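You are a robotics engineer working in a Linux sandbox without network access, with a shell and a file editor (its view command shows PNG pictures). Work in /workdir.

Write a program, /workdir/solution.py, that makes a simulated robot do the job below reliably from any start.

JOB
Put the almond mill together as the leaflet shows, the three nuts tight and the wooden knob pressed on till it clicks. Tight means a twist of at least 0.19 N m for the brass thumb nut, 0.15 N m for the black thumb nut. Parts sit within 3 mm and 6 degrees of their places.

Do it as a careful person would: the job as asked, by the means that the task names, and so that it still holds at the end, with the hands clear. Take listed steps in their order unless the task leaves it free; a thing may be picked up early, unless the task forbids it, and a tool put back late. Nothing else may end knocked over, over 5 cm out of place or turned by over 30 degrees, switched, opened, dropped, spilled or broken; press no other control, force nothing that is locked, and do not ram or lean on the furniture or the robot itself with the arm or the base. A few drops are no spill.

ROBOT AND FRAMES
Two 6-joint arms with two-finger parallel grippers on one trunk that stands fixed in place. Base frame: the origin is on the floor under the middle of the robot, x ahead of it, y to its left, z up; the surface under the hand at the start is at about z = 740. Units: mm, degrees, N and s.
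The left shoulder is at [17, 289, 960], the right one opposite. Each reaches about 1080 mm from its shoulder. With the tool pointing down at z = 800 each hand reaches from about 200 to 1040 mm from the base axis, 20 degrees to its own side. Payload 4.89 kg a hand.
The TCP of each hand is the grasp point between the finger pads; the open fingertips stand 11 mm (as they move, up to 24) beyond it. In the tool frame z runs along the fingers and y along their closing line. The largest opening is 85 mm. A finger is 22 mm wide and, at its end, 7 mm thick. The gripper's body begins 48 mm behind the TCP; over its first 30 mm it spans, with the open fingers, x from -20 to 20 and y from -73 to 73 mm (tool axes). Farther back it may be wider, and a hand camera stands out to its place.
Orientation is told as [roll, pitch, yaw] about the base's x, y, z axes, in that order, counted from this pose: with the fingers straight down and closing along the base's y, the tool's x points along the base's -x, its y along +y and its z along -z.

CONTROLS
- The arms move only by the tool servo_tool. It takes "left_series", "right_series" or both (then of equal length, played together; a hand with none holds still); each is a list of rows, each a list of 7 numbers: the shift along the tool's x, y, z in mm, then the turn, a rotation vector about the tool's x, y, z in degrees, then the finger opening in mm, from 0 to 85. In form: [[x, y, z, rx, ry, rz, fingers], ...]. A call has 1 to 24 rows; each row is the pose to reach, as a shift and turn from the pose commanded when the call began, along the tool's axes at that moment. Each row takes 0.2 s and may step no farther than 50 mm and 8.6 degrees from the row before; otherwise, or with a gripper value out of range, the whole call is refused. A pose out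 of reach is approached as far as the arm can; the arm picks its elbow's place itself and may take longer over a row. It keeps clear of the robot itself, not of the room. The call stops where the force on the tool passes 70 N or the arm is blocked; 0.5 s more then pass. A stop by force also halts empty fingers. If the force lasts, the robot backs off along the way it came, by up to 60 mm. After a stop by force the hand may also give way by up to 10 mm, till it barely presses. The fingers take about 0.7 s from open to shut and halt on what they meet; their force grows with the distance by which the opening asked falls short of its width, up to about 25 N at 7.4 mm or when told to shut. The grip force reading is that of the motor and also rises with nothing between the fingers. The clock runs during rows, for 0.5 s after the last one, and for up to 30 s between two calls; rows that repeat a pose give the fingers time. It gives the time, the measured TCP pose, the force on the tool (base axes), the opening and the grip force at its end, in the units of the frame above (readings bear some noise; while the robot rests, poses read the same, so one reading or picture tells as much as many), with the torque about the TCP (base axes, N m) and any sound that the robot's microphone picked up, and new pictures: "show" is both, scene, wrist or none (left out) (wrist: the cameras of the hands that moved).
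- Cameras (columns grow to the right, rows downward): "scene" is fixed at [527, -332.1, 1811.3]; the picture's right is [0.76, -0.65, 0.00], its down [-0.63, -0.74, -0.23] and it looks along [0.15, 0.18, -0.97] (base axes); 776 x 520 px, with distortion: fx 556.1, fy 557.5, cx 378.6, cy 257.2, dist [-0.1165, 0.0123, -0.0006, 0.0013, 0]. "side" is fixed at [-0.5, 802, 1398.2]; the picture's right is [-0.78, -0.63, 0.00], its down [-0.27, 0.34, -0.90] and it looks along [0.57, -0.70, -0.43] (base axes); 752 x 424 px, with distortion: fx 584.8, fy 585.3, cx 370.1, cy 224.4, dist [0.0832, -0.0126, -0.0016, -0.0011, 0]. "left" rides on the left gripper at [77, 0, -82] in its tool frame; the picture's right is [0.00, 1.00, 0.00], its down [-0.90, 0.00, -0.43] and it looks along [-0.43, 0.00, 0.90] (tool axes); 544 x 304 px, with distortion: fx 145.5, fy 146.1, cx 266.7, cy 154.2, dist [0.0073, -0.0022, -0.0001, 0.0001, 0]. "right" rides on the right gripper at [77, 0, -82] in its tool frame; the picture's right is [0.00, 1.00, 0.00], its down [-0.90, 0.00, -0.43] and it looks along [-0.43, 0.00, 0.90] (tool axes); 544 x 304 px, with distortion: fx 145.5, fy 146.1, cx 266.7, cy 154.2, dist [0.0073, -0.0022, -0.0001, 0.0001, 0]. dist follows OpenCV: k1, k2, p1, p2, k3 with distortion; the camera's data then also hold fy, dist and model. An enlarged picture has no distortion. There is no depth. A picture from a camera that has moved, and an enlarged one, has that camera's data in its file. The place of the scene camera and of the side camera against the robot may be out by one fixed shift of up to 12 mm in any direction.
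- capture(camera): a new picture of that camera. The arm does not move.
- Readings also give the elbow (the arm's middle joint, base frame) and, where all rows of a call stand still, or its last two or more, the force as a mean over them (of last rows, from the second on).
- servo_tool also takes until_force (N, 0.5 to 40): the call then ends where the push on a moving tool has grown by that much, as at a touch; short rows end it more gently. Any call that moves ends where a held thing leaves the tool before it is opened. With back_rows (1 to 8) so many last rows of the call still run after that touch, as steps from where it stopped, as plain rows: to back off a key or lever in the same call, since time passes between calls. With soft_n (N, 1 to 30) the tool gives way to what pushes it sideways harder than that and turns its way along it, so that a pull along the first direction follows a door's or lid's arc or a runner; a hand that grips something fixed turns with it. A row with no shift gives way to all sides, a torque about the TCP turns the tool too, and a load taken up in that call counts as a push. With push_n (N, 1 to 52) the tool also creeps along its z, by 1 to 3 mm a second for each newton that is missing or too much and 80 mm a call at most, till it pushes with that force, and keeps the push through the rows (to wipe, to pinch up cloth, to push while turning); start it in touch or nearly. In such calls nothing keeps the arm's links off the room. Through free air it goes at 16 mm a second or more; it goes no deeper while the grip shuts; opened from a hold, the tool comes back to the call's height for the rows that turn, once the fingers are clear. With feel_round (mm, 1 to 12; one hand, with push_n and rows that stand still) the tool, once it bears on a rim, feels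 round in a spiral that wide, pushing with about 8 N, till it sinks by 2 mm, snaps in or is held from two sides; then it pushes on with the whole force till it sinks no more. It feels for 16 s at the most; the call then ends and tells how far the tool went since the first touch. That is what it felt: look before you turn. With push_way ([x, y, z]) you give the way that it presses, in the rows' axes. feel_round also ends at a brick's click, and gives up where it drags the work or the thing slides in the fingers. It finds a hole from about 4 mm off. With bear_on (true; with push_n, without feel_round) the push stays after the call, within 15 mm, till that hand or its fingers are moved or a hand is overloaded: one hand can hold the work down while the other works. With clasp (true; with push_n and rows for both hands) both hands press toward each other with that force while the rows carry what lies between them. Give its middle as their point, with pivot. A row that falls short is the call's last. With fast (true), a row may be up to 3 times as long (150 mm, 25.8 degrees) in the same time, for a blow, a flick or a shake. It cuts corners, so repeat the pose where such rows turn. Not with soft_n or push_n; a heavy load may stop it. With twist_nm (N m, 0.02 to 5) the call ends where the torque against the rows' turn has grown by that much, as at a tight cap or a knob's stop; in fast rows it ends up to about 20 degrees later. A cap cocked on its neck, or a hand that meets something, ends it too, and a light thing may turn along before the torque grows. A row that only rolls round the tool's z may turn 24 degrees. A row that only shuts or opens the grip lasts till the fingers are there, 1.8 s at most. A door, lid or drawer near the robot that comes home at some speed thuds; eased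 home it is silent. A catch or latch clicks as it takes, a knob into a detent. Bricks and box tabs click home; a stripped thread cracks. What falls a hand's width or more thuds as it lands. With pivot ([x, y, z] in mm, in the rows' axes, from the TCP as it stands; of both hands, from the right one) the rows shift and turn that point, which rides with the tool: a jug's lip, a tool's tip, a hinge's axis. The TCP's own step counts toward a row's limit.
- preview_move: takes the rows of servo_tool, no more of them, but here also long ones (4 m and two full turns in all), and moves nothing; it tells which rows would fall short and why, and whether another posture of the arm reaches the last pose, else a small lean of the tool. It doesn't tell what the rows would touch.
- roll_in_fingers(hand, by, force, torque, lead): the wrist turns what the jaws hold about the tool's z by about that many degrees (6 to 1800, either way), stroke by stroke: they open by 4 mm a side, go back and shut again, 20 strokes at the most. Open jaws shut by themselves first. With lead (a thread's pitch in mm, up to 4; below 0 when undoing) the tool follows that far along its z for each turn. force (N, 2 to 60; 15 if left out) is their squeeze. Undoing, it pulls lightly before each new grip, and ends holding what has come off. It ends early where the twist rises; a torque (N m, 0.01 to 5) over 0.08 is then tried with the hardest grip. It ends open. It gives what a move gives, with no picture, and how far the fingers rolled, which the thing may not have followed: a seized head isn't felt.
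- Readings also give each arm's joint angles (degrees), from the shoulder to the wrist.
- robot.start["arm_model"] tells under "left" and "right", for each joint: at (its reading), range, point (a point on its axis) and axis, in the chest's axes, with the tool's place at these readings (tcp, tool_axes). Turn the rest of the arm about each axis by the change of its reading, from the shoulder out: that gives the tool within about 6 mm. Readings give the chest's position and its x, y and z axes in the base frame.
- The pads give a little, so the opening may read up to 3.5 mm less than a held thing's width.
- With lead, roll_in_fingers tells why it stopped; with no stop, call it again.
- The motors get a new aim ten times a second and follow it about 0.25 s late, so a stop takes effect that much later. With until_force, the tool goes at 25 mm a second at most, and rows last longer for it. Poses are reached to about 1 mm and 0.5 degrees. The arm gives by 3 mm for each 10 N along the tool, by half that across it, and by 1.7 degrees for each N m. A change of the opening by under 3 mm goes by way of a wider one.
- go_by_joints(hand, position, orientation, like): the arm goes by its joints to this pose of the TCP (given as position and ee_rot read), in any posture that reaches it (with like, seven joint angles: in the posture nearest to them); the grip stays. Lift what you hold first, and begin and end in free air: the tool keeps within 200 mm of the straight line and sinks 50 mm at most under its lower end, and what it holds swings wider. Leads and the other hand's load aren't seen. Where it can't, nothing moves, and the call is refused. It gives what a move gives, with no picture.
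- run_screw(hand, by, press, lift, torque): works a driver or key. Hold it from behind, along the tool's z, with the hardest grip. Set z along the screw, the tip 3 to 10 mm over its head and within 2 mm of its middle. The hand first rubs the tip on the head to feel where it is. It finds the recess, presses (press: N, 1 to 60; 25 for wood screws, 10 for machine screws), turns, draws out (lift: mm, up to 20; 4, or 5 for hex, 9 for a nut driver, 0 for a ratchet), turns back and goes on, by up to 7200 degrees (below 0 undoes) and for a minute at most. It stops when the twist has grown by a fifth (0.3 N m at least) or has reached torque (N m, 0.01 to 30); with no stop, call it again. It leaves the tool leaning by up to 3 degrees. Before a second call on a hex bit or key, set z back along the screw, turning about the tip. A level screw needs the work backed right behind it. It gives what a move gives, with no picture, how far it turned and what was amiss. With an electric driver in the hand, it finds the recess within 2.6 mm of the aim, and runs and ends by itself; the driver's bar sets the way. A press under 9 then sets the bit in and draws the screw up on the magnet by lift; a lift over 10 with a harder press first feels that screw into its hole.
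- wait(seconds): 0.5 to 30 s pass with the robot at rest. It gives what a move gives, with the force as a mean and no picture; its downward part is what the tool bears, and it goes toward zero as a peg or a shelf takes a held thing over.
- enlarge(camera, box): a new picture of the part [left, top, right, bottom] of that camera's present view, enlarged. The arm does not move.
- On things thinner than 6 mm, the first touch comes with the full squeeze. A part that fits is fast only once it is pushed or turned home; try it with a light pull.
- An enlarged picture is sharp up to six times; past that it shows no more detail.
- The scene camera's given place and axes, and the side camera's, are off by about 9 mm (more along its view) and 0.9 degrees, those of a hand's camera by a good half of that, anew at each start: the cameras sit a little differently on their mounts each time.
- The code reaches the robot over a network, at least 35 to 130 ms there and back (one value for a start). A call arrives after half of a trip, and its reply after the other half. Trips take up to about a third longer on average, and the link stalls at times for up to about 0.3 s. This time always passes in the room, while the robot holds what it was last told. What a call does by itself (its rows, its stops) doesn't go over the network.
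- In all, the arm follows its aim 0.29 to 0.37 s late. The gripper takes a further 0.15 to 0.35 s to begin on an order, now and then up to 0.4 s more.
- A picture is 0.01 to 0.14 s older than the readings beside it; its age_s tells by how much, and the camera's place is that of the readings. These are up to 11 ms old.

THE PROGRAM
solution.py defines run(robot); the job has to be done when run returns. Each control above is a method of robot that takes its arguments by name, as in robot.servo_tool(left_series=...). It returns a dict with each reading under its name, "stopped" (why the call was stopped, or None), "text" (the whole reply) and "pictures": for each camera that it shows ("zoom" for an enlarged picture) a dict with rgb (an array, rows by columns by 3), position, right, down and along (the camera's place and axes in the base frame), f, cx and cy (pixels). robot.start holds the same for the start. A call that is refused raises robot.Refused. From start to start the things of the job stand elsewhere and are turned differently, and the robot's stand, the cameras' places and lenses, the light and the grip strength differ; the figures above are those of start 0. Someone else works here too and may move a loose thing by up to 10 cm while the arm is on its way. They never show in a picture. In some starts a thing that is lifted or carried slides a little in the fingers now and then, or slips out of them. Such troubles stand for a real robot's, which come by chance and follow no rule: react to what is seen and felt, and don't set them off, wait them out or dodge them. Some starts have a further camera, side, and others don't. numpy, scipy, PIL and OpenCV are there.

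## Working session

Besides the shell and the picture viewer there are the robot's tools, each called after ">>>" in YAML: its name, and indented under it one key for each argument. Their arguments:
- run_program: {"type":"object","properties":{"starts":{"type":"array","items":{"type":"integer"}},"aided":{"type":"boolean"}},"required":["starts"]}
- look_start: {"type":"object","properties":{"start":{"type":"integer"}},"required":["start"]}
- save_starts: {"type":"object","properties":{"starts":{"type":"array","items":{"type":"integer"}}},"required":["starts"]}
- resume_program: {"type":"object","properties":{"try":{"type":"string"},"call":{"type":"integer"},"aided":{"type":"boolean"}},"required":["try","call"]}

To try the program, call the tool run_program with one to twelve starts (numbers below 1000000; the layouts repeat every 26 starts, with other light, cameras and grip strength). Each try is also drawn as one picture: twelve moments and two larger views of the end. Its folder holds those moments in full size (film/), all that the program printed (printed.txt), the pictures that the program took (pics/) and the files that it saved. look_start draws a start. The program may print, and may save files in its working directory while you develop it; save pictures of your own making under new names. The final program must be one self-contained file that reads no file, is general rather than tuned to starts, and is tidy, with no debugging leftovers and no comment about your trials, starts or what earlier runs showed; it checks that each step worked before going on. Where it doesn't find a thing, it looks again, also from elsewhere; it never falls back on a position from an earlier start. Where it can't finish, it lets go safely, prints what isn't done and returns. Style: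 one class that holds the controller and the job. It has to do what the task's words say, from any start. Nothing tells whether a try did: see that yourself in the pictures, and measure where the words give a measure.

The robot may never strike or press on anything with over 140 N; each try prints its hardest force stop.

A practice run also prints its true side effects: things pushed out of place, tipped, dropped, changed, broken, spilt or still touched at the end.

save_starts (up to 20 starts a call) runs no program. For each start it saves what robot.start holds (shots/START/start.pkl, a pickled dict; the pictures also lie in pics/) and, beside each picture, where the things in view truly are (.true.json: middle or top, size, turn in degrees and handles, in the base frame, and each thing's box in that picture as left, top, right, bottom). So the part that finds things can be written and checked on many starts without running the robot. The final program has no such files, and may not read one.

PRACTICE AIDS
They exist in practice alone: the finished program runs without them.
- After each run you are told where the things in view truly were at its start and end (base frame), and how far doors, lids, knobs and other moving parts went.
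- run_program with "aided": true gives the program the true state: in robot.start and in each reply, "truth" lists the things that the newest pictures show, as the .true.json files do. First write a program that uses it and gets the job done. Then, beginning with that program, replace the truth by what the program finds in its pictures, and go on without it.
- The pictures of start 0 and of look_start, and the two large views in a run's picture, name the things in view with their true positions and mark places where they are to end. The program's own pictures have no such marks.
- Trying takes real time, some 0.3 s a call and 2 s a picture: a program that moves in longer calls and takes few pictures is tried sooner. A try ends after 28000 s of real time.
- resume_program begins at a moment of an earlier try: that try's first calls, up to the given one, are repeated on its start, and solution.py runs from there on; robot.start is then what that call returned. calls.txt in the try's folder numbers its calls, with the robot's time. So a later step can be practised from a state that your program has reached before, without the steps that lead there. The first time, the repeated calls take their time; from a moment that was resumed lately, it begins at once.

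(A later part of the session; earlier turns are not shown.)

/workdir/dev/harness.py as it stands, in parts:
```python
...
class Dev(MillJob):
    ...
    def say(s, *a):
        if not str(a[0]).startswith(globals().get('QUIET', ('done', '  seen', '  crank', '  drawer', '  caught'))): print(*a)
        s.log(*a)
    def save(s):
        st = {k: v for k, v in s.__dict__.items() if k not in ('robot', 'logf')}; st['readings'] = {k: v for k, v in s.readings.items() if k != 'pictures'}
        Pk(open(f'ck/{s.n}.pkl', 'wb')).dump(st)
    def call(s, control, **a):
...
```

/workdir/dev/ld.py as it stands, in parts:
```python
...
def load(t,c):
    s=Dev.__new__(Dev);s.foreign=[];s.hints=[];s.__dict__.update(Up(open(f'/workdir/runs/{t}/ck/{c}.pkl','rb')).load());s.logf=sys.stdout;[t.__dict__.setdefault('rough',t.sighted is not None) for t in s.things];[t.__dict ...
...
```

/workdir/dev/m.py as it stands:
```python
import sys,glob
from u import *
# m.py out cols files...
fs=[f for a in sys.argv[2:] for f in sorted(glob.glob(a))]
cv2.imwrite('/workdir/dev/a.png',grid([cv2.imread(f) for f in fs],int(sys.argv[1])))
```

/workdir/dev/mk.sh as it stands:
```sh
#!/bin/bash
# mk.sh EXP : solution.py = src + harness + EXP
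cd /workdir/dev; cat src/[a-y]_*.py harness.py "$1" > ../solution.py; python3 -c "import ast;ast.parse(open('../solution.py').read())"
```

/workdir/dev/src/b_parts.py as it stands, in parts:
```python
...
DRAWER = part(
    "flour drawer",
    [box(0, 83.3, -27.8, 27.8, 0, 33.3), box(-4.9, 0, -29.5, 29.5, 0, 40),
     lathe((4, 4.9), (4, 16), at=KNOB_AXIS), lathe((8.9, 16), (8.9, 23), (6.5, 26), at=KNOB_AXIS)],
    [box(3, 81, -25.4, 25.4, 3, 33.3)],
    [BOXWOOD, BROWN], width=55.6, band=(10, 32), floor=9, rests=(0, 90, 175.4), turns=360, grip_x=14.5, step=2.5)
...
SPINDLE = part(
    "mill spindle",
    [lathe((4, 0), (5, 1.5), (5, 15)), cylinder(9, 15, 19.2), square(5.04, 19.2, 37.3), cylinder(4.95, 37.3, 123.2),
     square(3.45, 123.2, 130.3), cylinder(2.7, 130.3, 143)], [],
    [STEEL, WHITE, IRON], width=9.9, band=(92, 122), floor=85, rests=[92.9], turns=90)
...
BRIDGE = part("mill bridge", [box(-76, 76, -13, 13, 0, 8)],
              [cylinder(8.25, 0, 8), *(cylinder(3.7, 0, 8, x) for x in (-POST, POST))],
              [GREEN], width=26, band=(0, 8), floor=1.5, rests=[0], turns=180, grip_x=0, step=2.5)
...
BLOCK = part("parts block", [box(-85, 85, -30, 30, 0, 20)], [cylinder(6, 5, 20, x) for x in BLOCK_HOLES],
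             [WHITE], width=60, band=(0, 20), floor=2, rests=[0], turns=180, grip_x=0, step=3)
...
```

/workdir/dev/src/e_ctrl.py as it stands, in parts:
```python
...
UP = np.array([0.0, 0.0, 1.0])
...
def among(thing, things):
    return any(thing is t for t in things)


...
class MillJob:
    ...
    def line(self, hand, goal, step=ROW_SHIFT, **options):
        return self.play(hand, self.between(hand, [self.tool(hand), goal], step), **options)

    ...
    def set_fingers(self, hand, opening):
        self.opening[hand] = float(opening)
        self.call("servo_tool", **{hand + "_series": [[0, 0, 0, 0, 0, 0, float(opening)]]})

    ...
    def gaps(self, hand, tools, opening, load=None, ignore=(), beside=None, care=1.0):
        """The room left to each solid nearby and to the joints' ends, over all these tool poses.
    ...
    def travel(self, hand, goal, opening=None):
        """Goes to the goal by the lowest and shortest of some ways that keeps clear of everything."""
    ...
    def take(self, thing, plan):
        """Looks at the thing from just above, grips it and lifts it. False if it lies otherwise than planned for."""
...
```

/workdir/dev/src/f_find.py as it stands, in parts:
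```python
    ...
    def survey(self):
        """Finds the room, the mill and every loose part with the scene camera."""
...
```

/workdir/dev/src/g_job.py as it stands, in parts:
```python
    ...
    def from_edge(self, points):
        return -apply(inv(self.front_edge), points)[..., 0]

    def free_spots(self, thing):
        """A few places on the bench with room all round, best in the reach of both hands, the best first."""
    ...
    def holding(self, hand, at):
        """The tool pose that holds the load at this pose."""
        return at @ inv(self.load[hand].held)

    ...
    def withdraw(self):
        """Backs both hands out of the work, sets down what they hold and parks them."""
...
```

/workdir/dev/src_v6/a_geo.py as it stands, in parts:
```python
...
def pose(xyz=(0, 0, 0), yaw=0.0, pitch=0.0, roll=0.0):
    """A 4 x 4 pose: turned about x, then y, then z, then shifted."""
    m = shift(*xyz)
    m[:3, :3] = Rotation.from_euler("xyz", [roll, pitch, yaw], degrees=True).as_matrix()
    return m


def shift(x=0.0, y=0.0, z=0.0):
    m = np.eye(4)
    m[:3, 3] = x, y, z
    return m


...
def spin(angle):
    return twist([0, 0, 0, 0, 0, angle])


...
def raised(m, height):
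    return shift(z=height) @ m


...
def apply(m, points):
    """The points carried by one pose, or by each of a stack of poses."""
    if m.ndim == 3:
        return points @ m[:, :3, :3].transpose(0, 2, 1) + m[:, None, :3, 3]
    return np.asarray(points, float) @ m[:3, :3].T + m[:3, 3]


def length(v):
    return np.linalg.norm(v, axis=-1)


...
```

```bash
cd /workdir/dev; cat > x12.py <<'E'
RESUME=[]
QUIET=('done','  seen','  crank','  drawer','  caught','survey')
def run(robot):
    s=Dev(robot); rng=np.random.default_rng(int(abs(robot.start['left_position'][0]*10)))
    try:
        s.withdraw(); s.survey(); out=[]
        for thing in [t for t in s.things if t.seat is None and t.kind is not BLOCK]:
            if rng.random()>(0.8 if thing.kind is SPINDLE else 0.2 if among(thing.kind,(DRAWER,BRIDGE)) else 0.55): continue
            try:
                spots=s.free_spots(thing); mid=apply(thing.pose,thing.kind.form.middle)
                spot=spots[0] if thing.kind is SPINDLE or mid[0]>860 or mid[1]<-480 or s.from_edge(mid)<150 else np.r_[mid[:2],740]
                plan=None
                for _ in range(3):
                    plan=s.plan(thing,[raised(thing.pose,150)],lambda *a:0.)
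                    if plan is None or s.take(thing,plan): break
                if plan is None or not s.load[plan.hand]: continue
                h=plan.hand
                for _ in range(30):
                    a=rng.uniform(0,360); tilt=rng.uniform(40,60); height=rng.uniform(45,70)
                    at=shift(*spot+height*UP)@spin(a)@pose(pitch=tilt)@spin(-a)@shift(*-thing.pose[:3,3])@thing.pose
                    tool=s.holding(h,at)
                    if s.gaps(h,[tool],85,thing).min()>12: break
                s.travel(h,tool)
                s.load[h]=thing.held=None; s.set_fingers(h,min(85,thing.gripped+25))
                s.line(h,raised(s.tool(h),40)); s.call('wait',seconds=1); s.call('capture',camera='scene')
                c=[t for t in s.readings['truth'] if t['name']==thing.kind.name]
                t=min(c,key=lambda t:length(t['centre'][:2]-spot[:2])) if c else None
                out.append(f"{thing.kind.name.split()[-1]} {t and t['tilt']}")
                thing.pose=shift(*t['centre'][:2],740)@shift(*-thing.kind.form.middle*[1,1,0]) if t else shift(0,0,0)
                thing.margin=12
            except (Trouble,robot.Refused) as e:
                print('T',thing.kind.name,e)
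                s.withdraw()
        print('tipped',out,'job from',s.n)
        s.withdraw(); s.survey(); s.run()
    except Exception: s.say(traceback.format_exc()[-900:])
    s.save(); print('calls',s.n,'clock',round(s.readings['clock']))
E
./mk.sh x12.py
```

```text
(no output)
```

>>> run_program:
  starts: [0,1,4,12]
  aided: true

```text
start 0: the program ran to its end; ended at 1411 s after 871 calls; force stops 0; side effects: none; picture: runs/033_start0/film.png
truly, at the start (base frame, mm): mill body middle [743.0, -94.0, 821.0], turned -24.0 degrees; flour drawer middle [464.0, -58.0, 760.0], turned 51.0 degrees; bronze bush middle [797.0, 253.0, 748.0], turned 73.0 degrees; mill spindle middle [729.0, 118.0, 816.0], turned -83.0 degrees; grinding cone middle [613.0, 177.0, 751.0], turned -108.0 degrees; grinding ring middle [577.0, 51.0, 755.0], turned 11.0 degrees; mill hopper middle [715.0, -263.0, 766.0], turned 157.0 degrees; mill bridge middle [871.0, -442.0, 744.0], turned -18.0 degrees; bronze bush middle [863.0, 212.0, 748.0], turned 158.0 degrees; red collar middle [616.0, -473.0, 746.0], turned -64.0 degrees; mill crank middle [591.0, -291.0, 752.0], turned -138.0 degrees; brass thumb nut middle [663.0, -571.0, 747.0], turned 122.0 degrees; brass thumb nut middle [572.0, -65.0, 747.0], turned 179.0 degrees; black thumb nut middle [540.0, -379.0, 749.0], turned -25.0 degrees; wooden knob middle [677.0, -424.0, 759.0], turned 151.0 degrees; parts block middle [723.0, 167.0, 750.0], turned -83.0 degrees
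truly, at the end (base frame, mm): mill body middle [743.0, -94.0, 821.0], turned -24.0 degrees; flour drawer middle [737.0, -110.0, 768.0], turned -24.0 degrees; bronze bush middle [743.0, -93.0, 796.0], turned 32.0 degrees; mill spindle middle [744.0, -95.0, 861.0], turned 113.0 degrees; grinding cone middle [744.0, -94.0, 820.0], turned 25.0 degrees; grinding ring middle [744.0, -94.0, 811.0], turned -7.0 degrees; mill hopper middle [743.0, -94.0, 844.0], turned 105.0 degrees; mill bridge middle [744.0, -95.0, 888.0], turned -23.0 degrees; bronze bush middle [744.0, -95.0, 893.0], turned -145.0 degrees; red collar middle [745.0, -95.0, 907.0], turned -121.0 degrees; mill crank middle [764.0, -129.0, 925.0], turned -61.0 degrees; brass thumb nut middle [687.0, -69.0, 899.0], turned 169.0 degrees; brass thumb nut middle [800.0, -119.0, 899.0], turned 149.0 degrees; black thumb nut middle [745.0, -96.0, 931.0], turned -2.0 degrees; wooden knob middle [782.0, -162.0, 939.0], turned 166.0 degrees
tipped ['hopper 0', 'collar 180', 'ring 0', 'spindle 92', 'cone 0', 'bush 90'] job from 110
  slid bronze bush 646 [-2.75  0.03  4.1  -0.02  2.57 -0.  ] 0.62 0.78
The mill is put together.
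calls 871 clock 1411

start 1: the program ran to its end; ended at 1710 s after 959 calls; force stops 0; side effects: none; picture: runs/033_start1/film.png
truly, at the start (base frame, mm): mill body middle [655.0, -170.0, 821.0], turned -90.0 degrees; flour drawer middle [511.0, -51.0, 760.0], turned 120.0 degrees; bronze bush middle [690.0, 179.0, 748.0], turned -34.0 degrees; mill spindle middle [669.0, 1.0, 816.0], turned -115.0 degrees; grinding cone middle [787.0, 73.0, 751.0], turned -175.0 degrees; grinding ring middle [412.0, 72.0, 755.0], turned -133.0 degrees; mill hopper middle [659.0, -320.0, 766.0], turned -76.0 degrees; mill bridge middle [474.0, -350.0, 744.0], turned 49.0 degrees; bronze bush middle [769.0, -194.0, 748.0], turned 82.0 degrees; red collar middle [590.0, -557.0, 746.0], turned -4.0 degrees; mill crank middle [532.0, -201.0, 752.0], turned 38.0 degrees; brass thumb nut middle [739.0, -386.0, 747.0], turned 20.0 degrees; brass thumb nut middle [651.0, -505.0, 747.0], turned 97.0 degrees; black thumb nut middle [561.0, 87.0, 749.0], turned 130.0 degrees; wooden knob middle [753.0, -540.0, 759.0], turned 87.0 degrees; parts block middle [690.0, 46.0, 750.0], turned -115.0 degrees
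truly, at the end (base frame, mm): mill body middle [663.0, -170.0, 821.0], turned -89.0 degrees; flour drawer middle [646.0, -171.0, 768.0], turned -89.0 degrees; bronze bush middle [662.0, -171.0, 892.0], turned 140.0 degrees; mill spindle middle [663.0, -171.0, 861.0], turned 48.0 degrees; grinding cone middle [663.0, -170.0, 820.0], turned -132.0 degrees; grinding ring middle [663.0, -171.0, 811.0], turned -130.0 degrees; mill hopper middle [662.0, -172.0, 844.0], turned -14.0 degrees; mill bridge middle [663.0, -171.0, 888.0], turned 91.0 degrees; bronze bush middle [664.0, -170.0, 796.0], turned 35.0 degrees; red collar middle [662.0, -171.0, 907.0], turned 110.0 degrees; mill crank middle [640.0, -203.0, 925.0], turned -125.0 degrees; brass thumb nut middle [664.0, -232.0, 899.0], turned -28.0 degrees; brass thumb nut middle [662.0, -108.0, 899.0], turned 122.0 degrees; black thumb nut middle [661.0, -172.0, 931.0], turned -93.0 degrees; wooden knob middle [618.0, -235.0, 939.0], turned 178.0 degrees; slide valve middle [545.0, 464.0, 754.0], turned -90.0 degrees
tipped ['spindle 92', 'nut 180', 'collar 180', 'bush 0', 'bush 180', 'nut 0', 'knob 83'] job from 124
  slid flour drawer 162 [ 1.4   0.12  0.11 -0.01 -3.21  0.34] 0.55 0.63
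  slid flour drawer 173 [-6.28  0.39 -1.1   0.12 14.66  1.73] 0.09 0.26
  slid flour drawer 195 [ 7.16 -0.48  1.28 -0.46 14.93 -1.37] 0.08 0.19
  slid flour drawer 219 [-7.22 -0.35 -0.15 -0.65 -2.32 -1.41] 0.2 0.29
Trouble with the drawer: the flour drawer met something
  at 229 fit_drawer/slide_drawer_in/advance
  slid mill spindle 329 [ 2.45  0.22  2.74  0.37 -6.46  0.15] 0.67 0.96
Trouble with the spindle: the mill spindle does not go on
  at 446 <lambda>/stack/lower_onto/feel_past
  slid mill spindle 450 [ 0.36  0.06  3.05  0.17 -5.65  0.05] 0.65 0.84
  slid black thumb nut 823 [-3.48  0.01  3.66 -0.    3.42 -0.  ] 0.68 0.84
  slid black thumb nut 825 [ 3.55  0.04 -1.56 -0.01 -5.86  0.  ] 0.64 0.78
The mill is put together.
calls 959 clock 1710

start 4: the program ran to its end; ended at 455 s after 223 calls; force stops 0; side effects: ml spindle is still touched; picture: runs/033_start4/film.png
truly, at the start (base frame, mm): mill body middle [676.0, -135.0, 821.0], turned -44.0 degrees; flour drawer middle [405.0, -19.0, 760.0], turned 133.0 degrees; bronze bush middle [584.0, 123.0, 748.0], turned -138.0 degrees; mill spindle middle [702.0, 44.0, 816.0], turned -109.0 degrees; grinding cone middle [652.0, 288.0, 751.0], turned -104.0 degrees; grinding ring middle [559.0, 218.0, 755.0], turned 7.0 degrees; mill hopper middle [470.0, -196.0, 766.0], turned 71.0 degrees; mill bridge middle [917.0, -321.0, 744.0], turned -10.0 degrees; bronze bush middle [503.0, -61.0, 748.0], turned 172.0 degrees; red collar middle [701.0, -285.0, 746.0], turned 141.0 degrees; mill crank middle [475.0, -386.0, 752.0], turned -71.0 degrees; brass thumb nut middle [577.0, -322.0, 747.0], turned 115.0 degrees; brass thumb nut middle [633.0, -454.0, 747.0], turned 132.0 degrees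; black thumb nut middle [425.0, 80.0, 749.0], turned -64.0 degrees; wooden knob middle [732.0, -383.0, 759.0], turned 178.0 degrees; parts block middle [718.0, 91.0, 750.0], turned -109.0 degrees
truly, at the end (base frame, mm): mill body middle [676.0, -135.0, 821.0], turned -44.0 degrees; flour drawer middle [664.0, -147.0, 768.0], turned -44.0 degrees; bronze bush middle [559.0, 159.0, 748.0], turned -168.0 degrees; mill spindle middle [686.0, -131.0, 877.0], turned -66.0 degrees; grinding cone middle [652.0, 288.0, 751.0], turned -104.0 degrees; grinding ring middle [537.0, 224.0, 755.0], turned 8.0 degrees; mill hopper middle [370.0, -213.0, 774.0], turned -29.0 degrees; mill bridge middle [409.0, 234.0, 744.0], turned -7.0 degrees; bronze bush middle [676.0, -136.0, 796.0], turned 129.0 degrees; red collar middle [763.0, -302.0, 746.0], turned -15.0 degrees; mill crank middle [475.0, -386.0, 752.0], turned -71.0 degrees; brass thumb nut middle [551.0, -280.0, 753.0], turned -27.0 degrees; brass thumb nut middle [633.0, -454.0, 747.0], turned 133.0 degrees; black thumb nut middle [425.0, 80.0, 749.0], turned -64.0 degrees; wooden knob middle [570.0, -377.0, 754.0], turned 162.0 degrees; leaflet middle [904.0, -19.0, 873.0], turned -93.0 degrees
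tipped ['bridge 0', 'hopper 81', 'ring 0', 'bush 0', 'collar 180', 'bush 180', 'nut 90', 'knob 83'] job from 134
  slid mill spindle 213 [ 6.56  0.11  7.78 -0.05  2.04  0.35] 0.36 0.58
Trouble with the spindle: the mill spindle met something
  at 222 <lambda>/stack/lower_onto/feel_past/advance
Trouble with the spindle: no place to set the mill spindle down
  at 223 withdraw/put_back
Trouble with the spindle: no place to set the mill spindle down
  at 223 withdraw/put_back
calls 223 clock 455

start 12: the program ran to its end; ended at 1316 s after 731 calls; force stops 0; side effects: none; picture: runs/033_start12/film.png
truly, at the start (base frame, mm): mill body middle [773.0, -59.0, 821.0], turned -76.0 degrees; flour drawer middle [514.0, 39.0, 760.0], turned 63.0 degrees; bronze bush middle [699.0, 257.0, 748.0], turned -170.0 degrees; mill spindle middle [771.0, 109.0, 816.0], turned -99.0 degrees; grinding cone middle [660.0, 95.0, 751.0], turned 163.0 degrees; grinding ring middle [524.0, 241.0, 755.0], turned 107.0 degrees; mill hopper middle [815.0, -227.0, 766.0], turned 134.0 degrees; mill bridge middle [708.0, -252.0, 744.0], turned -95.0 degrees; bronze bush middle [610.0, 235.0, 748.0], turned -97.0 degrees; red collar middle [599.0, -340.0, 746.0], turned -48.0 degrees; mill crank middle [587.0, -201.0, 752.0], turned 88.0 degrees; brass thumb nut middle [492.0, -432.0, 747.0], turned -158.0 degrees; brass thumb nut middle [653.0, -405.0, 747.0], turned -114.0 degrees; black thumb nut middle [590.0, -64.0, 749.0], turned -90.0 degrees; wooden knob middle [862.0, -347.0, 759.0], turned 33.0 degrees; parts block middle [779.0, 158.0, 750.0], turned -99.0 degrees
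truly, at the end (base frame, mm): mill body middle [774.0, -59.0, 821.0], turned -76.0 degrees; flour drawer middle [757.0, -63.0, 768.0], turned -76.0 degrees; bronze bush middle [772.0, -60.0, 892.0], turned 119.0 degrees; mill spindle middle [773.0, -59.0, 861.0], turned 152.0 degrees; grinding cone middle [774.0, -58.0, 820.0], turned 152.0 degrees; grinding ring middle [774.0, -59.0, 811.0], turned 110.0 degrees; mill hopper middle [773.0, -60.0, 844.0], turned -152.0 degrees; mill bridge middle [773.0, -59.0, 888.0], turned -76.0 degrees; bronze bush middle [774.0, -58.0, 796.0], turned 30.0 degrees; red collar middle [772.0, -60.0, 907.0], turned -23.0 degrees; mill crank middle [758.0, -96.0, 925.0], turned -112.0 degrees; brass thumb nut middle [759.0, 2.0, 899.0], turned -68.0 degrees; brass thumb nut middle [789.0, -119.0, 899.0], turned -66.0 degrees; black thumb nut middle [772.0, -61.0, 931.0], turned -162.0 degrees; wooden knob middle [744.0, -132.0, 939.0], turned 55.0 degrees
tipped ['bridge 0', 'ring 0', 'spindle 92', 'bush 60', 'nut 0', 'nut 0', 'bush 180', 'knob 83'] job from 133
The mill is put together.
calls 731 clock 1316
```

```bash
cd /workdir/runs; sed -n '/^20[3-9] /,$p' 033_start4/log.txt | cut -c1-250 | head -70; ls 033_start4/fit | tail -14
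```

```text
203 t400 <lambda>/stack/lower_onto/press_home/probe   R [675.0, -134.9, 822.3] [0.3, 0.2, -14.1] F[-0.5, 0.0, 2.6] T[0.01, 0.06, -0.01] w24.2  
204 t401 <lambda>/stack/lower_onto/let_go/set_fingers   R [674.9, -134.8, 821.3] [0.3, 0.2, -14.1] F[0.0, -0.1, -1.1] T[0.01, -0.01, -0.02] w30.1  
205 t403 <lambda>/stack/lower_onto/let_go   R [675.1, -134.0, 863.6] [0.3, 0.1, -14.1] F[-0.6, 0.1, -0.2] T[0.01, -0.01, -0.03] w30.1  
206 t403 <lambda>/stack/check_seated/look enlarge    
  fit 206.1 fit_turned/fit_on_level sup 0.86 n 83 [ 0.03  0.17 -0.    0.01] -> [ 676.14 -135.11  787.52] -14.1
  fit 206.2 check_seated/fit_turned sup 0.83 n 83 [-0.02  0.01 -0.05 -0.    0.18  0.  ] -> [ 676.12 -135.1   787.47] -14.1
  seen bronze bush [ 0.55  0.32 -0.05 -0.    0.18  0.01] 0.83 83 T[0.5  0.28 0.48] yaw 0 tilt 0
done the lower bush 206 403
207 t406 <lambda>/stack/lower_onto/bring/fetch/take/travel   R [702.7, 44.8, 943.0] [-0.3, 0.3, -4.4] F[0.6, 0.0, -0.3] T[-0.03, -0.02, 0.04] w21.8  
208 t406 <lambda>/stack/lower_onto/bring/fetch/take/find_loose/look enlarge    
  fit 208.1 find_loose/fit_on_level sup 0.83 n 269 [-0.03  0.03 -0.   -0.74] -> [701.14  43.8  745.02] 75.0
  fit 208.2 find_loose/fit_on_level sup 0.57 n 108 [-0.14  0.08 -0.   -0.54] -> [689.11  -9.65 756.2 ] -109.3
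  fit 208.3 find_loose/fit_on_level sup 0.58 n 107 [ 0.09 -0.05  0.    0.02] -> [687.97  -9.26 756.2 ] -109.5
  fit 208.4 find_loose/fit_on_level sup 0.39 n 155 [-0.31  0.46 -0.    0.69] -> [728.53   2.18 748.37] 159.0
  fit 208.5 find_loose/fit_on_level sup 0.57 n 82 [ 0.29  0.06  0.   -0.05] -> [641.05  49.45 756.2 ] 172.7
  fit 208.6 find_loose/fit_on_level sup 0.18 n 194 [-0.19 -0.09 -0.    0.3 ] -> [679.61  79.86 865.86] 166.8
  fit 208.7 find_loose/fit_on_level sup 0.38 n 181 [-0.15 -0.34  0.   -0.52] -> [721.74   4.   747.53] 156.5
  fit 208.8 find_loose/fit_on_level sup 0.46 n 191 [-0.23 -0.59 -0.    0.25] -> [647.11  52.78 797.82] 170.6
  fit 208.9 find_loose/fit_on_level sup 0.38 n 262 [ 0.4  -0.36  0.    0.4 ] -> [671.87  46.18 836.31] 175.5
  fit 208.10 find_loose/fit_on_level sup 0.42 n 265 [-0.67 -1.3   0.    0.81] -> [660.57  50.77 836.31] 170.4
  fit 208.11 find_loose/fit_on_level sup 0.25 n 153 [ 0.71 -0.37  0.   -0.04] -> [652.94  35.62 865.86] 155.3
  fit 208.12 find_loose/fit_on_level sup 0.44 n 238 [ 0.23 -0.09  0.   -0.22] -> [758.97  36.54 747.53] 173.0
  fit 208.13 find_loose/fit_on_level sup 0.18 n 141 [-0.31  0.02 -0.    0.25] -> [685.11  53.26 865.86] -150.7
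  fit 208.14 find_loose/fit_leaning sup 0.58 n 98 [ 0.   -0.01 -0.01 -0.71  0.28  0.48] -> [690.42 -10.22 755.09] -85.8
  fit 208.15 find_loose/fit_leaning sup 0.55 n 89 [ 0.05 -0.01 -0.01 -1.26  0.47  0.46] -> [690.53 -10.29 754.07] -120.2
  fit 208.16 find_loose/fit_leaning sup 0.60 n 113 [ 0.03 -0.03 -0.01 -0.53  0.31  1.75] -> [688.06  -9.35 756.19] -111.9
  fit 208.17 find_loose/fit_leaning sup 0.57 n 107 [-0.07  0.1  -0.03 -0.38  0.16  0.42] -> [690.28 -10.11 756.17] -110.0
  fit 208.18 find_loose/fit_leaning sup 0.60 n 106 [ 0.01 -0.01 -0.01 -1.12  0.6   2.73] -> [688.66  -9.7  754.47] -83.9
209 t437 <lambda>/stack/lower_onto/bring/fetch/take/close_on   R [701.5, 43.4, 918.6] [0.3, -0.3, 0.0] F[-0.6, 0.0, -0.3] T[0.0, -0.01, 0.01] w21.8  
210 t440 <lambda>/stack/lower_onto/bring/fetch/take/close_on/touch  {'until_force': 8} R [700.8, 42.0, 860.8] [-0.3, -0.1, 0.0] F[-0.5, 0.0, -0.6] T[0.0, 0.0, -0.01] w21.8  
211 t441 mbda>/stack/lower_onto/bring/fetch/take/close_on/set_fingers   R [700.8, 42.2, 860.6] [-0.2, -0.1, 0.0] F[-0.2, -0.2, -0.1] T[0.07, 0.0, 0.01] w9.9  
212 t443 <lambda>/stack/lower_onto/bring/fetch/take   R [700.6, 42.0, 895.5] [-0.3, -0.1, 0.0] F[-0.8, -0.3, -1.0] T[0.0, -0.01, 0.0] w6.7  
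213 t443 <lambda>/stack/lower_onto/bring/fetch/take/check_hold/look enlarge    
  fit 213.1 take/check_hold sup 0.36 n 225 [-0.17 -0.01 -0.   -0.2   0.4   0.  ] -> [701.52  41.38 779.93] 75.4
  fit 213.2 check_hold/slid sup 0.58 n 225 [ 0.25  0.1   0.17  0.04 -0.35 -0.06] -> [690.28  41.58 772.19] 74.7
  fit 213.3 check_hold/slid sup 0.55 n 225 [-0.01  0.05  0.03 -0.05 -0.16 -0.17] -> [690.44  41.76 770.98] 74.8
  hold mill spindle [-0.17 -0.01 -0.    0.   -0.2  -0.4 ] 0.36 [ 6.56  0.11  7.78 -0.05  2.04  0.35] 0.58 T[  1.06   0.61 -32.93] yaw 15 tilt 0
  slid mill spindle 213 [ 6.56  0.11  7.78 -0.05  2.04  0.35] 0.36 0.58
214 t446 <lambda>/stack/lower_onto/bring/hold_over/travel   R [680.3, -133.2, 953.3] [0.3, -2.3, 23.1] F[0.3, 0.8, -0.7] T[0.15, -0.04, -0.03] w7.3  
215 t446 <lambda>/stack/lower_onto/bring/hold_over/find_mill/look enlarge    
  fit 215.1 hold_over/find_mill sup 0.77 n 959 [-0.    0.01  0.    0.01] -> [ 675.5  -135.27  740.02] -44.1
  fit 215.2 hold_over/find_mill sup 0.78 n 959 [0.76 0.04 0.   1.29] -> [ 675.47 -135.24  740.02] -44.1
216 t446 <lambda>/stack/lower_onto/bring/hold_over/check_hold/look enlarge    
  fit 216.1 hold_over/check_hold sup 0.38 n 208 [ 0.14  0.    0.01  0.09 -0.21  0.01] -> [ 674.52 -134.74  829.69] 97.6
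  fit 216.2 check_hold/slid sup 0.31 n 208 [-0.09 -0.   -0.14 -0.86  0.16 -0.03] -> [ 709.1  -119.95  838.37] 98.4
  fit 216.3 check_hold/slid sup 0.50 n 208 [-0.09 -0.01 -0.15  0.46  0.61  0.22] -> [ 692.12 -123.03  822.03] 98.7
  hold mill spindle [ 0.14 -0.02  0.01  0.01  0.09  0.21] 0.38 [-4.92  0.03  8.2  -1.77 -7.05 -0.62] 0.5 T[  9.17   5.59 -25.69] yaw 15 tilt 4
217 t449 <lambda>/stack/lower_onto/bring/hold_over/tare wait {'seconds': 0.5}   
218 t450 <lambda>/stack/lower_onto   R [681.5, -132.1, 942.1] [-0.2, -2.3, 23.5] F[-1.0, -0.6, 16.2] T[0.09, 0.06, -0.01] w7.3  
219 t451 <lambda>/stack/lower_onto/feel_past/advance/touch  {'until_force': 6} R [682.0, -131.8, 942.0] [0.0, -2.1, 23.5] F[0.9, 1.8, 1.5] T[0.1, -0.02, -0.01] w7.3 stopped in row 1 (right hand): the force on the tool changed by as much as was asked;
220 t452 <lambda>/stack/lower_onto/feel_past/advance/touch  {'until_force': 6} R [681.2, -132.0, 941.9] [-0.1, -2.2, 23.5] F[1.0, 0.9, 0.3] T[0.11, -0.03, 0.01] w7.3 stopped in row 1 (right hand): the force on the tool changed by as much as was asked
221 t453 <lambda>/stack/lower_onto/feel_past/advance/touch  {'until_force': 6} R [681.2, -131.8, 941.9] [-0.1, -2.2, 23.5] F[0.4, 0.4, 0.5] T[0.12, -0.01, 0.0] w7.3 stopped in row 1 (right hand): the force on the tool changed by as much as was asked;
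222 t454 <lambda>/stack/lower_onto/feel_past/advance/touch  {'until_force': 6} R [681.1, -131.9, 941.9] [-0.1, -2.1, 23.5] F[1.4, 0.4, -0.6] T[0.11, -0.03, 0.01] w7.3 stopped in row 1 (right hand): the force on the tool changed by as much as was aske
  at 222 <lambda>/stack/lower_onto/feel_past/advance
223 t455 withdraw/back_out/touch  {'until_force': 10} R [680.7, -133.8, 953.0] [-0.2, -2.0, 23.5] F[-1.4, 1.2, -0.8] T[-0.02, 0.01, -0.02] w6.9  
  at 223 withdraw/put_back
  at 223 withdraw/put_back
208_4.jpg
208_5.jpg
208_6.jpg
208_7.jpg
208_8.jpg
208_9.jpg
213_1.jpg
213_2.jpg
213_3.jpg
215_1.jpg
215_2.jpg
216_1.jpg
216_2.jpg
216_3.jpg
```

```bash
cd /workdir/runs; sed -n '/^15[2-9] /,/^232 /p' 033_start1/log.txt | grep -v "^  fit\|enlarge" | cut -c1-230 | head -90
```

```text
152 t359 fit_drawer/slide_drawer_in/fetch/take/travel   L [509.2, -31.2, 829.9] [0.1, -0.2, -123.8] F[-0.3, -1.1, 0.1] T[0.03, 0.0, 0.03] w67.7  
153 t360 fit_drawer/slide_drawer_in/fetch/take/travel   L [508.5, -27.8, 830.3] [-0.2, 0.0, -147.0] F[-0.3, 1.1, 0.3] T[-0.06, 0.01, 0.01] w67.7  
155 t362 fit_drawer/slide_drawer_in/fetch/take/close_on   L [506.4, -29.0, 804.9] [0.2, 0.1, -146.9] F[-0.6, -0.3, -0.3] T[-0.04, 0.03, -0.01] w67.7  
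156 t364 fit_drawer/slide_drawer_in/fetch/take/close_on/touch  {'until_force': 8} L [507.4, -29.9, 770.0] [0.3, 0.1, -147.4] F[-1.1, -0.5, 0.3] T[0.01, -0.02, 0.01] w67.7  
157 t366 fit_drawer/slide_drawer_in/fetch/take/close_on/set_fingers   L [507.4, -30.3, 770.0] [0.2, 0.2, -147.4] F[0.7, -1.3, -0.4] T[0.02, -0.01, 0.0] w55.9  
158 t367 fit_drawer/slide_drawer_in/fetch/take   L [508.4, -30.9, 804.5] [0.2, 0.2, -147.4] F[-0.2, 0.5, 0.1] T[-0.01, 0.01, 0.02] w55.9  
  hold flour drawer [ 0.04 -0.18 -0.03  0.01 -0.13 -0.63] 0.68 [ 0.03 -0.21 -0.04  0.02 -0.16 -0.59] 0.67 T[70.45 46.18 -0.69] yaw -180 tilt 0
160 t370 fit_drawer/slide_drawer_in/hold_over/travel   L [532.6, -169.8, 835.2] [0.2, 0.0, 179.7] F[0.3, 0.9, -0.7] T[0.02, 0.02, -0.02] w55.9  
  hold flour drawer [-0.01 -0.02 -0.03  0.01 -0.18 -0.05] 0.55 [ 1.4   0.12  0.11 -0.01 -3.21  0.34] 0.63 T[83.28 -0.19 -0.51] yaw 180 tilt 0
  slid flour drawer 162 [ 1.4   0.12  0.11 -0.01 -3.21  0.34] 0.55 0.63
163 t372 fit_drawer/slide_drawer_in/hold_over/tare wait {'seconds': 0.5}   
164 t373 fit_drawer/slide_drawer_in   L [532.8, -170.4, 825.0] [-0.5, 3.5, -179.8] F[0.0, 0.0, 0.5] T[-0.01, 0.04, -0.01] w55.9  
165 t376 fit_drawer/slide_drawer_in/advance/touch  {'until_force': 6} L [533.3, -171.2, 780.7] [-0.4, 4.1, -179.9] F[1.3, -1.3, 2.2] T[0.03, -0.21, -0.09] w55.9  
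166 t377 fit_drawer/slide_drawer_in/feel_past/aim   L [533.9, -170.6, 778.9] [0.3, 3.6, -180.0] F[1.0, -0.9, 3.0] T[-0.01, -0.21, -0.04] w55.9  
167 t378 fit_drawer/slide_drawer_in/feel_past/aim   L [534.9, -170.4, 777.2] [0.2, 3.2, 179.8] F[-4.1, 0.2, 1.4] T[0.0, -0.11, -0.15] w55.9  
168 t378 fit_drawer/slide_drawer_in/feel_past/aim   L [534.8, -170.7, 777.6] [0.1, 2.9, 180.0] F[-5.8, 1.6, -0.2] T[-0.01, 0.01, -0.06] w55.9  
169 t379 fit_drawer/slide_drawer_in/feel_past/aim   L [535.2, -170.3, 778.2] [0.1, 2.7, 179.7] F[-12.8, 1.2, -2.6] T[0.04, 0.06, -0.24] w55.9  
170 t380 fit_drawer/slide_drawer_in/feel_past/aim   L [535.3, -170.4, 778.5] [0.0, 2.6, 179.6] F[-11.7, 0.4, -1.1] T[0.06, 0.09, -0.25] w55.9  
171 t382 fit_drawer/slide_drawer_in/feel_past/probe   L [539.9, -171.2, 777.1] [0.2, 2.3, 179.8] F[-17.2, -0.8, -3.6] T[-0.08, 0.14, -0.1] w55.9  
  caught flour drawer 171 83.3 [0. 0. 0. 0. 0. 0.] 83.6 [-17.1  -0.1  -3.2] T[-6.58 -1.13 -3.32] yaw 179 tilt 24
172 t383 fit_drawer/slide_drawer_in/feel_past   L [539.3, -170.9, 780.3] [0.2, 3.0, -179.7] F[-1.5, 0.3, -1.6] T[-0.01, 0.05, 0.06] w55.9  
  hold flour drawer [-0.07  0.04 -0.01 -0.01  0.01  0.17] 0.09 [-6.28  0.39 -1.1   0.12 14.66  1.73] 0.26 T[76.29  0.09 -1.62] yaw 179 tilt 24
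  slid flour drawer 173 [-6.28  0.39 -1.1   0.12 14.66  1.73] 0.09 0.26
174 t385 fit_drawer/slide_drawer_in/feel_past/aim   L [541.6, -171.2, 779.0] [-0.3, -10.1, -178.1] F[-0.2, -2.0, 3.4] T[0.05, -0.3, -0.15] w55.9  
175 t386 fit_drawer/slide_drawer_in/feel_past/aim   L [542.8, -170.8, 777.0] [-0.2, -10.1, -178.1] F[-0.5, -1.8, 4.2] T[0.04, -0.34, -0.14] w55.9  
176 t387 fit_drawer/slide_drawer_in/feel_past/aim   L [541.3, -169.8, 776.8] [-0.2, -10.1, -178.0] F[0.6, -0.5, 4.4] T[0.04, -0.35, -0.09] w55.9  
177 t388 fit_drawer/slide_drawer_in/feel_past/aim   L [541.5, -169.3, 775.6] [-0.2, -10.1, -178.0] F[1.0, -1.1, 4.1] T[0.01, -0.37, -0.12] w55.9  
178 t389 fit_drawer/slide_drawer_in/feel_past/aim   L [541.2, -169.7, 775.6] [-0.2, -10.2, -177.8] F[1.4, 0.6, 3.5] T[0.02, -0.26, 0.08] w55.9  
179 t391 fit_drawer/slide_drawer_in/feel_past/probe   L [544.2, -169.8, 774.6] [-0.3, -10.5, -178.0] F[-3.2, -0.5, 1.1] T[0.02, -0.22, -0.06] w55.9  
180 t392 fit_drawer/slide_drawer_in/feel_past/probe   L [544.7, -170.1, 773.8] [-0.4, -10.8, -177.9] F[-7.5, -1.4, 0.5] T[0.09, -0.15, -0.03] w55.9  
  caught flour drawer 180 83.3 [-0.    0.02 -1.    0.    0.    0.  ] 84.0 [-7.4 -0.7  0.9] T[-6.6   1.87 -6.32] yaw -179 tilt 25
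181 t393 fit_drawer/slide_drawer_in/feel_past   L [540.4, -169.9, 773.4] [-0.3, -10.6, -177.9] F[0.4, 0.0, 2.6] T[-0.03, -0.15, 0.0] w55.9  
  hold flour drawer [-0.24 -0.07 -0.01 -0.04  0.06 -0.21] 0.11 [-1.88 -0.53  8.57 -0.5  13.94 -1.53] 0.17 T[76.58  2.43 -2.72] yaw -179 tilt 25
183 t395 fit_drawer/slide_drawer_in/feel_past/aim   L [539.5, -169.7, 775.9] [0.3, -11.6, -178.0] F[-0.3, 0.6, 0.3] T[-0.01, 0.0, 0.01] w55.9  
184 t396 fit_drawer/slide_drawer_in/feel_past/aim   L [543.2, -169.1, 776.7] [0.3, -11.6, -178.0] F[-0.3, 0.3, -0.6] T[-0.02, 0.05, 0.01] w55.9  
185 t397 fit_drawer/slide_drawer_in/feel_past/probe   L [544.5, -168.6, 775.9] [0.1, -11.9, -178.5] F[-12.2, -0.1, -2.0] T[0.08, 0.0, -0.12] w55.9  
  caught flour drawer 185 83.3 [-0.01  0.9   0.    0.    0.    0.  ] 84.9 [-12.1   0.6  -1.6] T[-6.6   2.87 -3.32] yaw -179 tilt 24
186 t398 fit_drawer/slide_drawer_in/feel_past   L [542.0, -168.7, 777.9] [0.3, -11.7, -178.2] F[-0.8, 0.8, -1.3] T[0.03, 0.01, -0.01] w55.9  
  hold flour drawer [-0.07  0.01 -0.    0.   -0.    0.02] 0.14 [-2.15  0.03 -0.75  0.03 12.43  0.09] 0.2 T[77.7   2.48 -3.63] yaw -179 tilt 24
188 t401 fit_drawer/slide_drawer_in/feel_past/aim   L [539.4, -169.2, 775.4] [-0.3, -11.2, -178.0] F[-0.3, -0.7, -0.4] T[-0.02, 0.0, 0.0] w55.9  
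189 t402 fit_drawer/slide_drawer_in/feel_past/aim   L [543.5, -168.6, 776.2] [-0.3, -11.2, -178.1] F[0.6, 0.6, -1.0] T[-0.01, 0.0, 0.01] w55.9  
190 t403 fit_drawer/slide_drawer_in/feel_past/aim   L [541.4, -168.8, 775.5] [-0.3, -11.2, -178.1] F[0.6, -1.1, -0.3] T[-0.03, 0.0, -0.03] w55.9  
191 t404 fit_drawer/slide_drawer_in/feel_past/aim   L [543.8, -169.4, 775.5] [-0.3, -11.2, -178.1] F[0.5, -0.4, -1.3] T[-0.04, 0.05, 0.04] w55.9  
192 t405 fit_drawer/slide_drawer_in/feel_past/aim   L [541.3, -168.8, 776.1] [-0.3, -11.2, -178.1] F[-0.6, -1.0, 0.3] T[0.0, 0.02, 0.04] w55.9  
193 t406 fit_drawer/slide_drawer_in/feel_past/probe   L [544.6, -169.2, 775.2] [-0.4, -11.4, -178.2] F[-7.2, 2.1, -1.6] T[0.06, 0.03, -0.02] w55.9  
  caught flour drawer 193 83.3 [-0.01  1.31 -0.91  0.    0.    0.  ] 84.6 [-7.1  2.8 -1.2] T[-6.6   2.87 -5.32] yaw -179 tilt 24
194 t407 fit_drawer/slide_drawer_in/feel_past   L [540.4, -168.7, 775.9] [-0.3, -11.2, -178.0] F[1.1, 0.6, -0.8] T[0.0, 0.04, -0.01] w55.9  
  hold flour drawer [0.24 0.02 0.03 0.01 0.04 0.07] 0.08 [ 7.16 -0.48  1.28 -0.46 14.93 -1.37] 0.19 T[78.14  2.22 -3.48] yaw -179 tilt 25
  slid flour drawer 195 [ 7.16 -0.48  1.28 -0.46 14.93 -1.37] 0.08 0.19
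196 t410 fit_drawer/slide_drawer_in/feel_past/aim   L [534.9, -168.3, 782.3] [0.2, -25.3, -179.7] F[-0.6, 1.2, 4.5] T[-0.01, -0.32, 0.03] w55.9  
197 t411 fit_drawer/slide_drawer_in/feel_past/aim   L [535.7, -169.1, 780.5] [0.2, -24.7, -179.5] F[-4.0, 1.7, 6.8] T[-0.02, -0.59, 0.12] w55.9  
198 t412 fit_drawer/slide_drawer_in/feel_past/aim   L [535.8, -168.6, 780.4] [0.3, -24.7, -179.9] F[-0.2, -0.5, 6.9] T[0.0, -0.53, -0.13] w55.9  
199 t413 fit_drawer/slide_drawer_in/feel_past/aim   L [535.8, -168.7, 780.2] [0.2, -24.6, -179.8] F[-2.1, 0.1, 7.2] T[0.0, -0.62, 0.0] w55.9  
200 t414 fit_drawer/slide_drawer_in/feel_past/aim   L [535.9, -168.2, 780.4] [0.3, -24.6, -180.0] F[-0.2, -1.4, 6.7] T[0.0, -0.57, -0.1] w55.9  
201 t415 fit_drawer/slide_drawer_in/feel_past/probe   L [539.1, -168.2, 780.5] [0.2, -24.3, -179.8] F[-6.0, 0.3, 8.0] T[0.0, -0.79, 0.02] w55.9  
  caught flour drawer 201 83.3 [-0.02  2.24 -1.3   0.    0.    0.  ] 83.1 [-5.9  1.   8.4] T[-13.58   1.87   1.68] yaw 179 tilt 19
202 t416 fit_drawer/slide_drawer_in/feel_past   L [534.0, -168.0, 779.8] [0.2, -24.9, -179.7] F[0.1, -0.1, 5.4] T[-0.01, -0.43, 0.03] w55.9  
  hold flour drawer [ 0.24  0.02  0.02  0.04 -0.04  0.08] 0.27 [-2.66  0.35 -4.88  0.59 -6.22  1.38] 0.28 T[69.01  0.21  2.2 ] yaw 179 tilt 18
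204 t419 fit_drawer/slide_drawer_in/feel_past/aim   L [531.4, -170.6, 777.7] [0.2, -26.9, -179.4] F[-5.0, 1.2, -0.3] T[-0.01, -0.14, 0.12] w55.9  
205 t420 fit_drawer/slide_drawer_in/feel_past/aim   L [533.8, -171.5, 779.0] [0.1, -27.3, -179.4] F[-19.5, 2.9, 4.0] T[-0.07, -0.57, 0.29] w55.9  
206 t421 fit_drawer/slide_drawer_in/feel_past/aim   L [541.5, -171.2, 784.1] [0.3, -26.6, -179.5] F[-1.4, 0.6, 0.6] T[-0.05, -0.11, 0.0] w55.9  
207 t422 fit_drawer/slide_drawer_in/feel_past/aim   L [538.2, -171.6, 782.3] [0.3, -26.2, -179.6] F[0.6, 0.3, 4.1] T[0.02, -0.45, -0.02] w55.9  
208 t422 fit_drawer/slide_drawer_in/feel_past/aim   L [534.1, -171.1, 779.0] [0.2, -27.2, -179.5] F[0.0, 0.1, -0.6] T[-0.03, 0.03, 0.02] w55.9  
209 t424 fit_drawer/slide_drawer_in/feel_past/probe   L [535.7, -171.7, 777.9] [0.1, -26.7, -179.4] F[-16.2, 2.1, 2.7] T[0.0, -0.42, 0.17] w55.9  
  caught flour drawer 209 83.3 [ 0.01 -0.9  -0.    0.    0.    0.  ] 87.7 [-16.1   2.8   3.1] T[-16.59  -0.63  -0.32] yaw -180 tilt 17
210 t425 fit_drawer/slide_drawer_in/feel_past   L [535.3, -171.6, 779.1] [0.2, -27.1, -179.6] F[-0.9, 1.3, -0.1] T[-0.02, -0.04, 0.02] w55.9  
  hold flour drawer [ 0.24  0.04  0.03  0.08 -0.04  0.17] 0.26 [-5.59  0.37 -2.89  0.65 -4.21  1.47] 0.28 T[70.74  1.33  3.52] yaw -180 tilt 16
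212 t428 fit_drawer/slide_drawer_in/feel_past/aim   L [533.8, -170.4, 780.6] [0.1, -26.1, -179.5] F[-0.2, 0.1, -0.8] T[0.0, 0.0, 0.03] w55.9  
213 t428 fit_drawer/slide_drawer_in/feel_past/aim   L [536.7, -169.8, 780.6] [0.1, -26.1, -179.4] F[-0.9, 0.0, 0.2] T[-0.01, -0.1, -0.02] w55.9  
214 t429 fit_drawer/slide_drawer_in/feel_past/aim   L [535.5, -170.1, 780.1] [0.1, -26.1, -179.5] F[0.7, 0.7, -0.7] T[-0.06, 0.01, -0.04] w55.9  
215 t430 fit_drawer/slide_drawer_in/feel_past/aim   L [536.7, -169.7, 781.3] [0.0, -26.1, -179.4] F[0.3, -0.1, -0.7] T[0.03, 0.01, -0.03] w55.9  
216 t431 fit_drawer/slide_drawer_in/feel_past/aim   L [535.5, -171.1, 780.8] [0.1, -26.1, -179.5] F[0.5, -0.5, 0.0] T[-0.02, 0.03, -0.02] w55.9  
217 t433 fit_drawer/slide_drawer_in/feel_past/probe   L [537.6, -170.8, 780.7] [0.0, -25.7, -179.4] F[-10.6, -0.1, 2.4] T[-0.01, -0.36, 0.06] w55.9  
  caught flour drawer 217 83.3 [-0.    0.45 -0.78  0.    0.    0.  ] 85.1 [-10.5   0.6   2.8] T[-14.59  -0.63   2.68] yaw -180 tilt 18
218 t434 fit_drawer/slide_drawer_in/feel_past   L [534.6, -170.7, 780.6] [0.1, -26.1, -179.5] F[0.6, 0.1, -0.4] T[-0.02, 0.05, 0.0] w55.9  
  hold flour drawer [ 0.1  -0.    0.01  0.   -0.04  0.  ] 0.2 [-7.22 -0.35 -0.15 -0.65 -2.32 -1.41] 0.29 T[70.71  1.39  3.37] yaw -179 tilt 17
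  slid flour drawer 219 [-7.22 -0.35 -0.15 -0.65 -2.32 -1.41] 0.2 0.29
220 t436 fit_drawer/slide_drawer_in/feel_past/aim   L [540.5, -171.9, 779.1] [-0.3, -23.5, 179.2] F[-2.0, -0.1, 2.0] T[-0.04, -0.15, -0.03] w55.9  
221 t437 fit_drawer/slide_drawer_in/feel_past/aim   L [542.9, -171.7, 779.7] [-0.4, -23.3, 179.2] F[-3.0, -0.8, 2.3] T[-0.05, -0.25, -0.02] w55.9  
222 t438 fit_drawer/slide_drawer_in/feel_past/aim   L [542.6, -171.9, 779.6] [-0.3, -23.3, 179.2] F[0.4, 0.4, 1.9] T[-0.03, -0.23, 0.02] w55.9  
223 t439 fit_drawer/slide_drawer_in/feel_past/aim   L [542.5, -171.6, 779.2] [-0.3, -23.1, 179.0] F[-0.3, -0.3, 4.5] T[0.0, -0.36, -0.05] w55.9  
224 t441 fit_drawer/slide_drawer_in/feel_past/probe   L [547.6, -171.7, 779.8] [-0.3, -22.9, 179.1] F[-0.7, 0.1, 6.3] T[-0.05, -0.45, 0.01] w55.9  
225 t442 fit_drawer/slide_drawer_in/feel_past/probe   L [549.0, -172.0, 779.9] [-0.3, -23.0, 179.2] F[-1.8, 0.7, 6.1] T[-0.01, -0.45, 0.0] w55.9  
226 t443 fit_drawer/slide_drawer_in/advance/touch  {'until_force': 6} L [550.2, -171.9, 779.7] [-0.3, -22.9, 179.1] F[-1.3, -0.5, 2.7] T[0.02, -0.27, -0.07] w55.9 stopped in row 1 (left hand): the force on the tool changed by as m
227 t444 fit_drawer/slide_drawer_in/advance/touch  {'until_force': 6} L [550.4, -171.9, 779.2] [-0.3, -22.8, 179.2] F[-2.7, -0.3, 3.9] T[0.02, -0.34, 0.01] w55.9 stopped in row 2 (left hand): the force on the tool changed by as mu
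228 t445 fit_drawer/slide_drawer_in/advance/touch  {'until_force': 6} L [550.4, -171.8, 778.7] [-0.2, -22.5, 179.2] F[-2.8, -0.8, 3.8] T[0.02, -0.36, -0.08] w55.9 stopped in row 2 (left hand): the force on the tool changed by as m
229 t446 fit_drawer/slide_drawer_in/advance/touch  {'until_force': 6} L [550.4, -172.1, 778.9] [-0.3, -22.6, 179.5] F[-3.5, 0.0, 3.4] T[0.0, -0.34, 0.04] w55.9 stopped in row 1 (left hand): the force on the tool changed by as much
  at 229 fit_drawer/slide_drawer_in/advance
230 t448 withdraw/back_out/touch  {'until_force': 10} L [533.9, -169.9, 779.5] [-0.1, -23.7, 179.4] F[0.1, -0.8, -0.2] T[0.02, 0.03, -0.05] w55.9  
231 t451 withdraw/back_out/touch  {'until_force': 10} L [532.4, -170.2, 834.8] [-0.1, -23.7, 179.4] F[0.0, -0.5, -1.1] T[0.0, 0.01, -0.02] w55.9  
```

```bash
cd /workdir/runs; sed -n '/^159 /,/^164 /p' 033_start1/log.txt | cut -c1-200; cd ../dev; python3 m.py 2 ../runs/033_start1/fit/{159_1,161_1,162_1,162_2,173_1,173_2}.jpg ../runs/033_start4/fit/{213_1,213_2}.jpg
```

```text
159 t367 fit_drawer/slide_drawer_in/fetch/take/check_hold/look enlarge    
  fit 159.1 take/check_hold sup 0.68 n 395 [ 0.04 -0.02 -0.03 -0.13  0.63  0.  ] -> [496.42 -38.66 774.76] 33.2
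  fit 159.2 check_hold/slid sup 0.67 n 395 [ 0.04 -0.07 -0.73 -0.16  0.59  0.01] -> [496.38 -38.63 774.77] 33.2
  hold flour drawer [ 0.04 -0.18 -0.03  0.01 -0.13 -0.63] 0.68 [ 0.03 -0.21 -0.04  0.02 -0.16 -0.59] 0.67 T[70.45 46.18 -0.69] yaw -180 tilt 0
160 t370 fit_drawer/slide_drawer_in/hold_over/travel   L [532.6, -169.8, 835.2] [0.2, 0.0, 179.7] F[0.3, 0.9, -0.7] T[0.02, 0.02, -0.02] w55.9  
161 t370 fit_drawer/slide_drawer_in/hold_over/find_mill/look enlarge    
  fit 161.1 hold_over/find_mill sup 0.76 n 366 [0.01 0.06 0.   0.01] -> [ 655.19 -169.72  740.22] -90.0
  fit 161.2 hold_over/find_mill sup 0.84 n 366 [ 0.2   0.37  0.   -0.75] -> [ 655.38 -169.41  740.22] -89.4
162 t370 fit_drawer/slide_drawer_in/hold_over/check_hold/look enlarge    
  fit 162.1 hold_over/check_hold sup 0.55 n 392 [-0.01 -0.01 -0.03 -0.18  0.05  0.01] -> [ 518.12 -169.79  805.58] 0.4
  fit 162.2 check_hold/slid sup 0.63 n 392 [-0.    0.04  0.13  0.79 -0.34 -0.  ] -> [ 517.97 -169.84  806.25] -0.0
  hold flour drawer [-0.01 -0.02 -0.03  0.01 -0.18 -0.05] 0.55 [ 1.4   0.12  0.11 -0.01 -3.21  0.34] 0.63 T[83.28 -0.19 -0.51] yaw 180 tilt 0
  slid flour drawer 162 [ 1.4   0.12  0.11 -0.01 -3.21  0.34] 0.55 0.63
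163 t372 fit_drawer/slide_drawer_in/hold_over/tare wait {'seconds': 0.5}   
164 t373 fit_drawer/slide_drawer_in   L [532.8, -170.4, 825.0] [-0.5, 3.5, -179.8] F[0.0, 0.0, 0.5] T[-0.01, 0.04, -0.01] w55.9  
```

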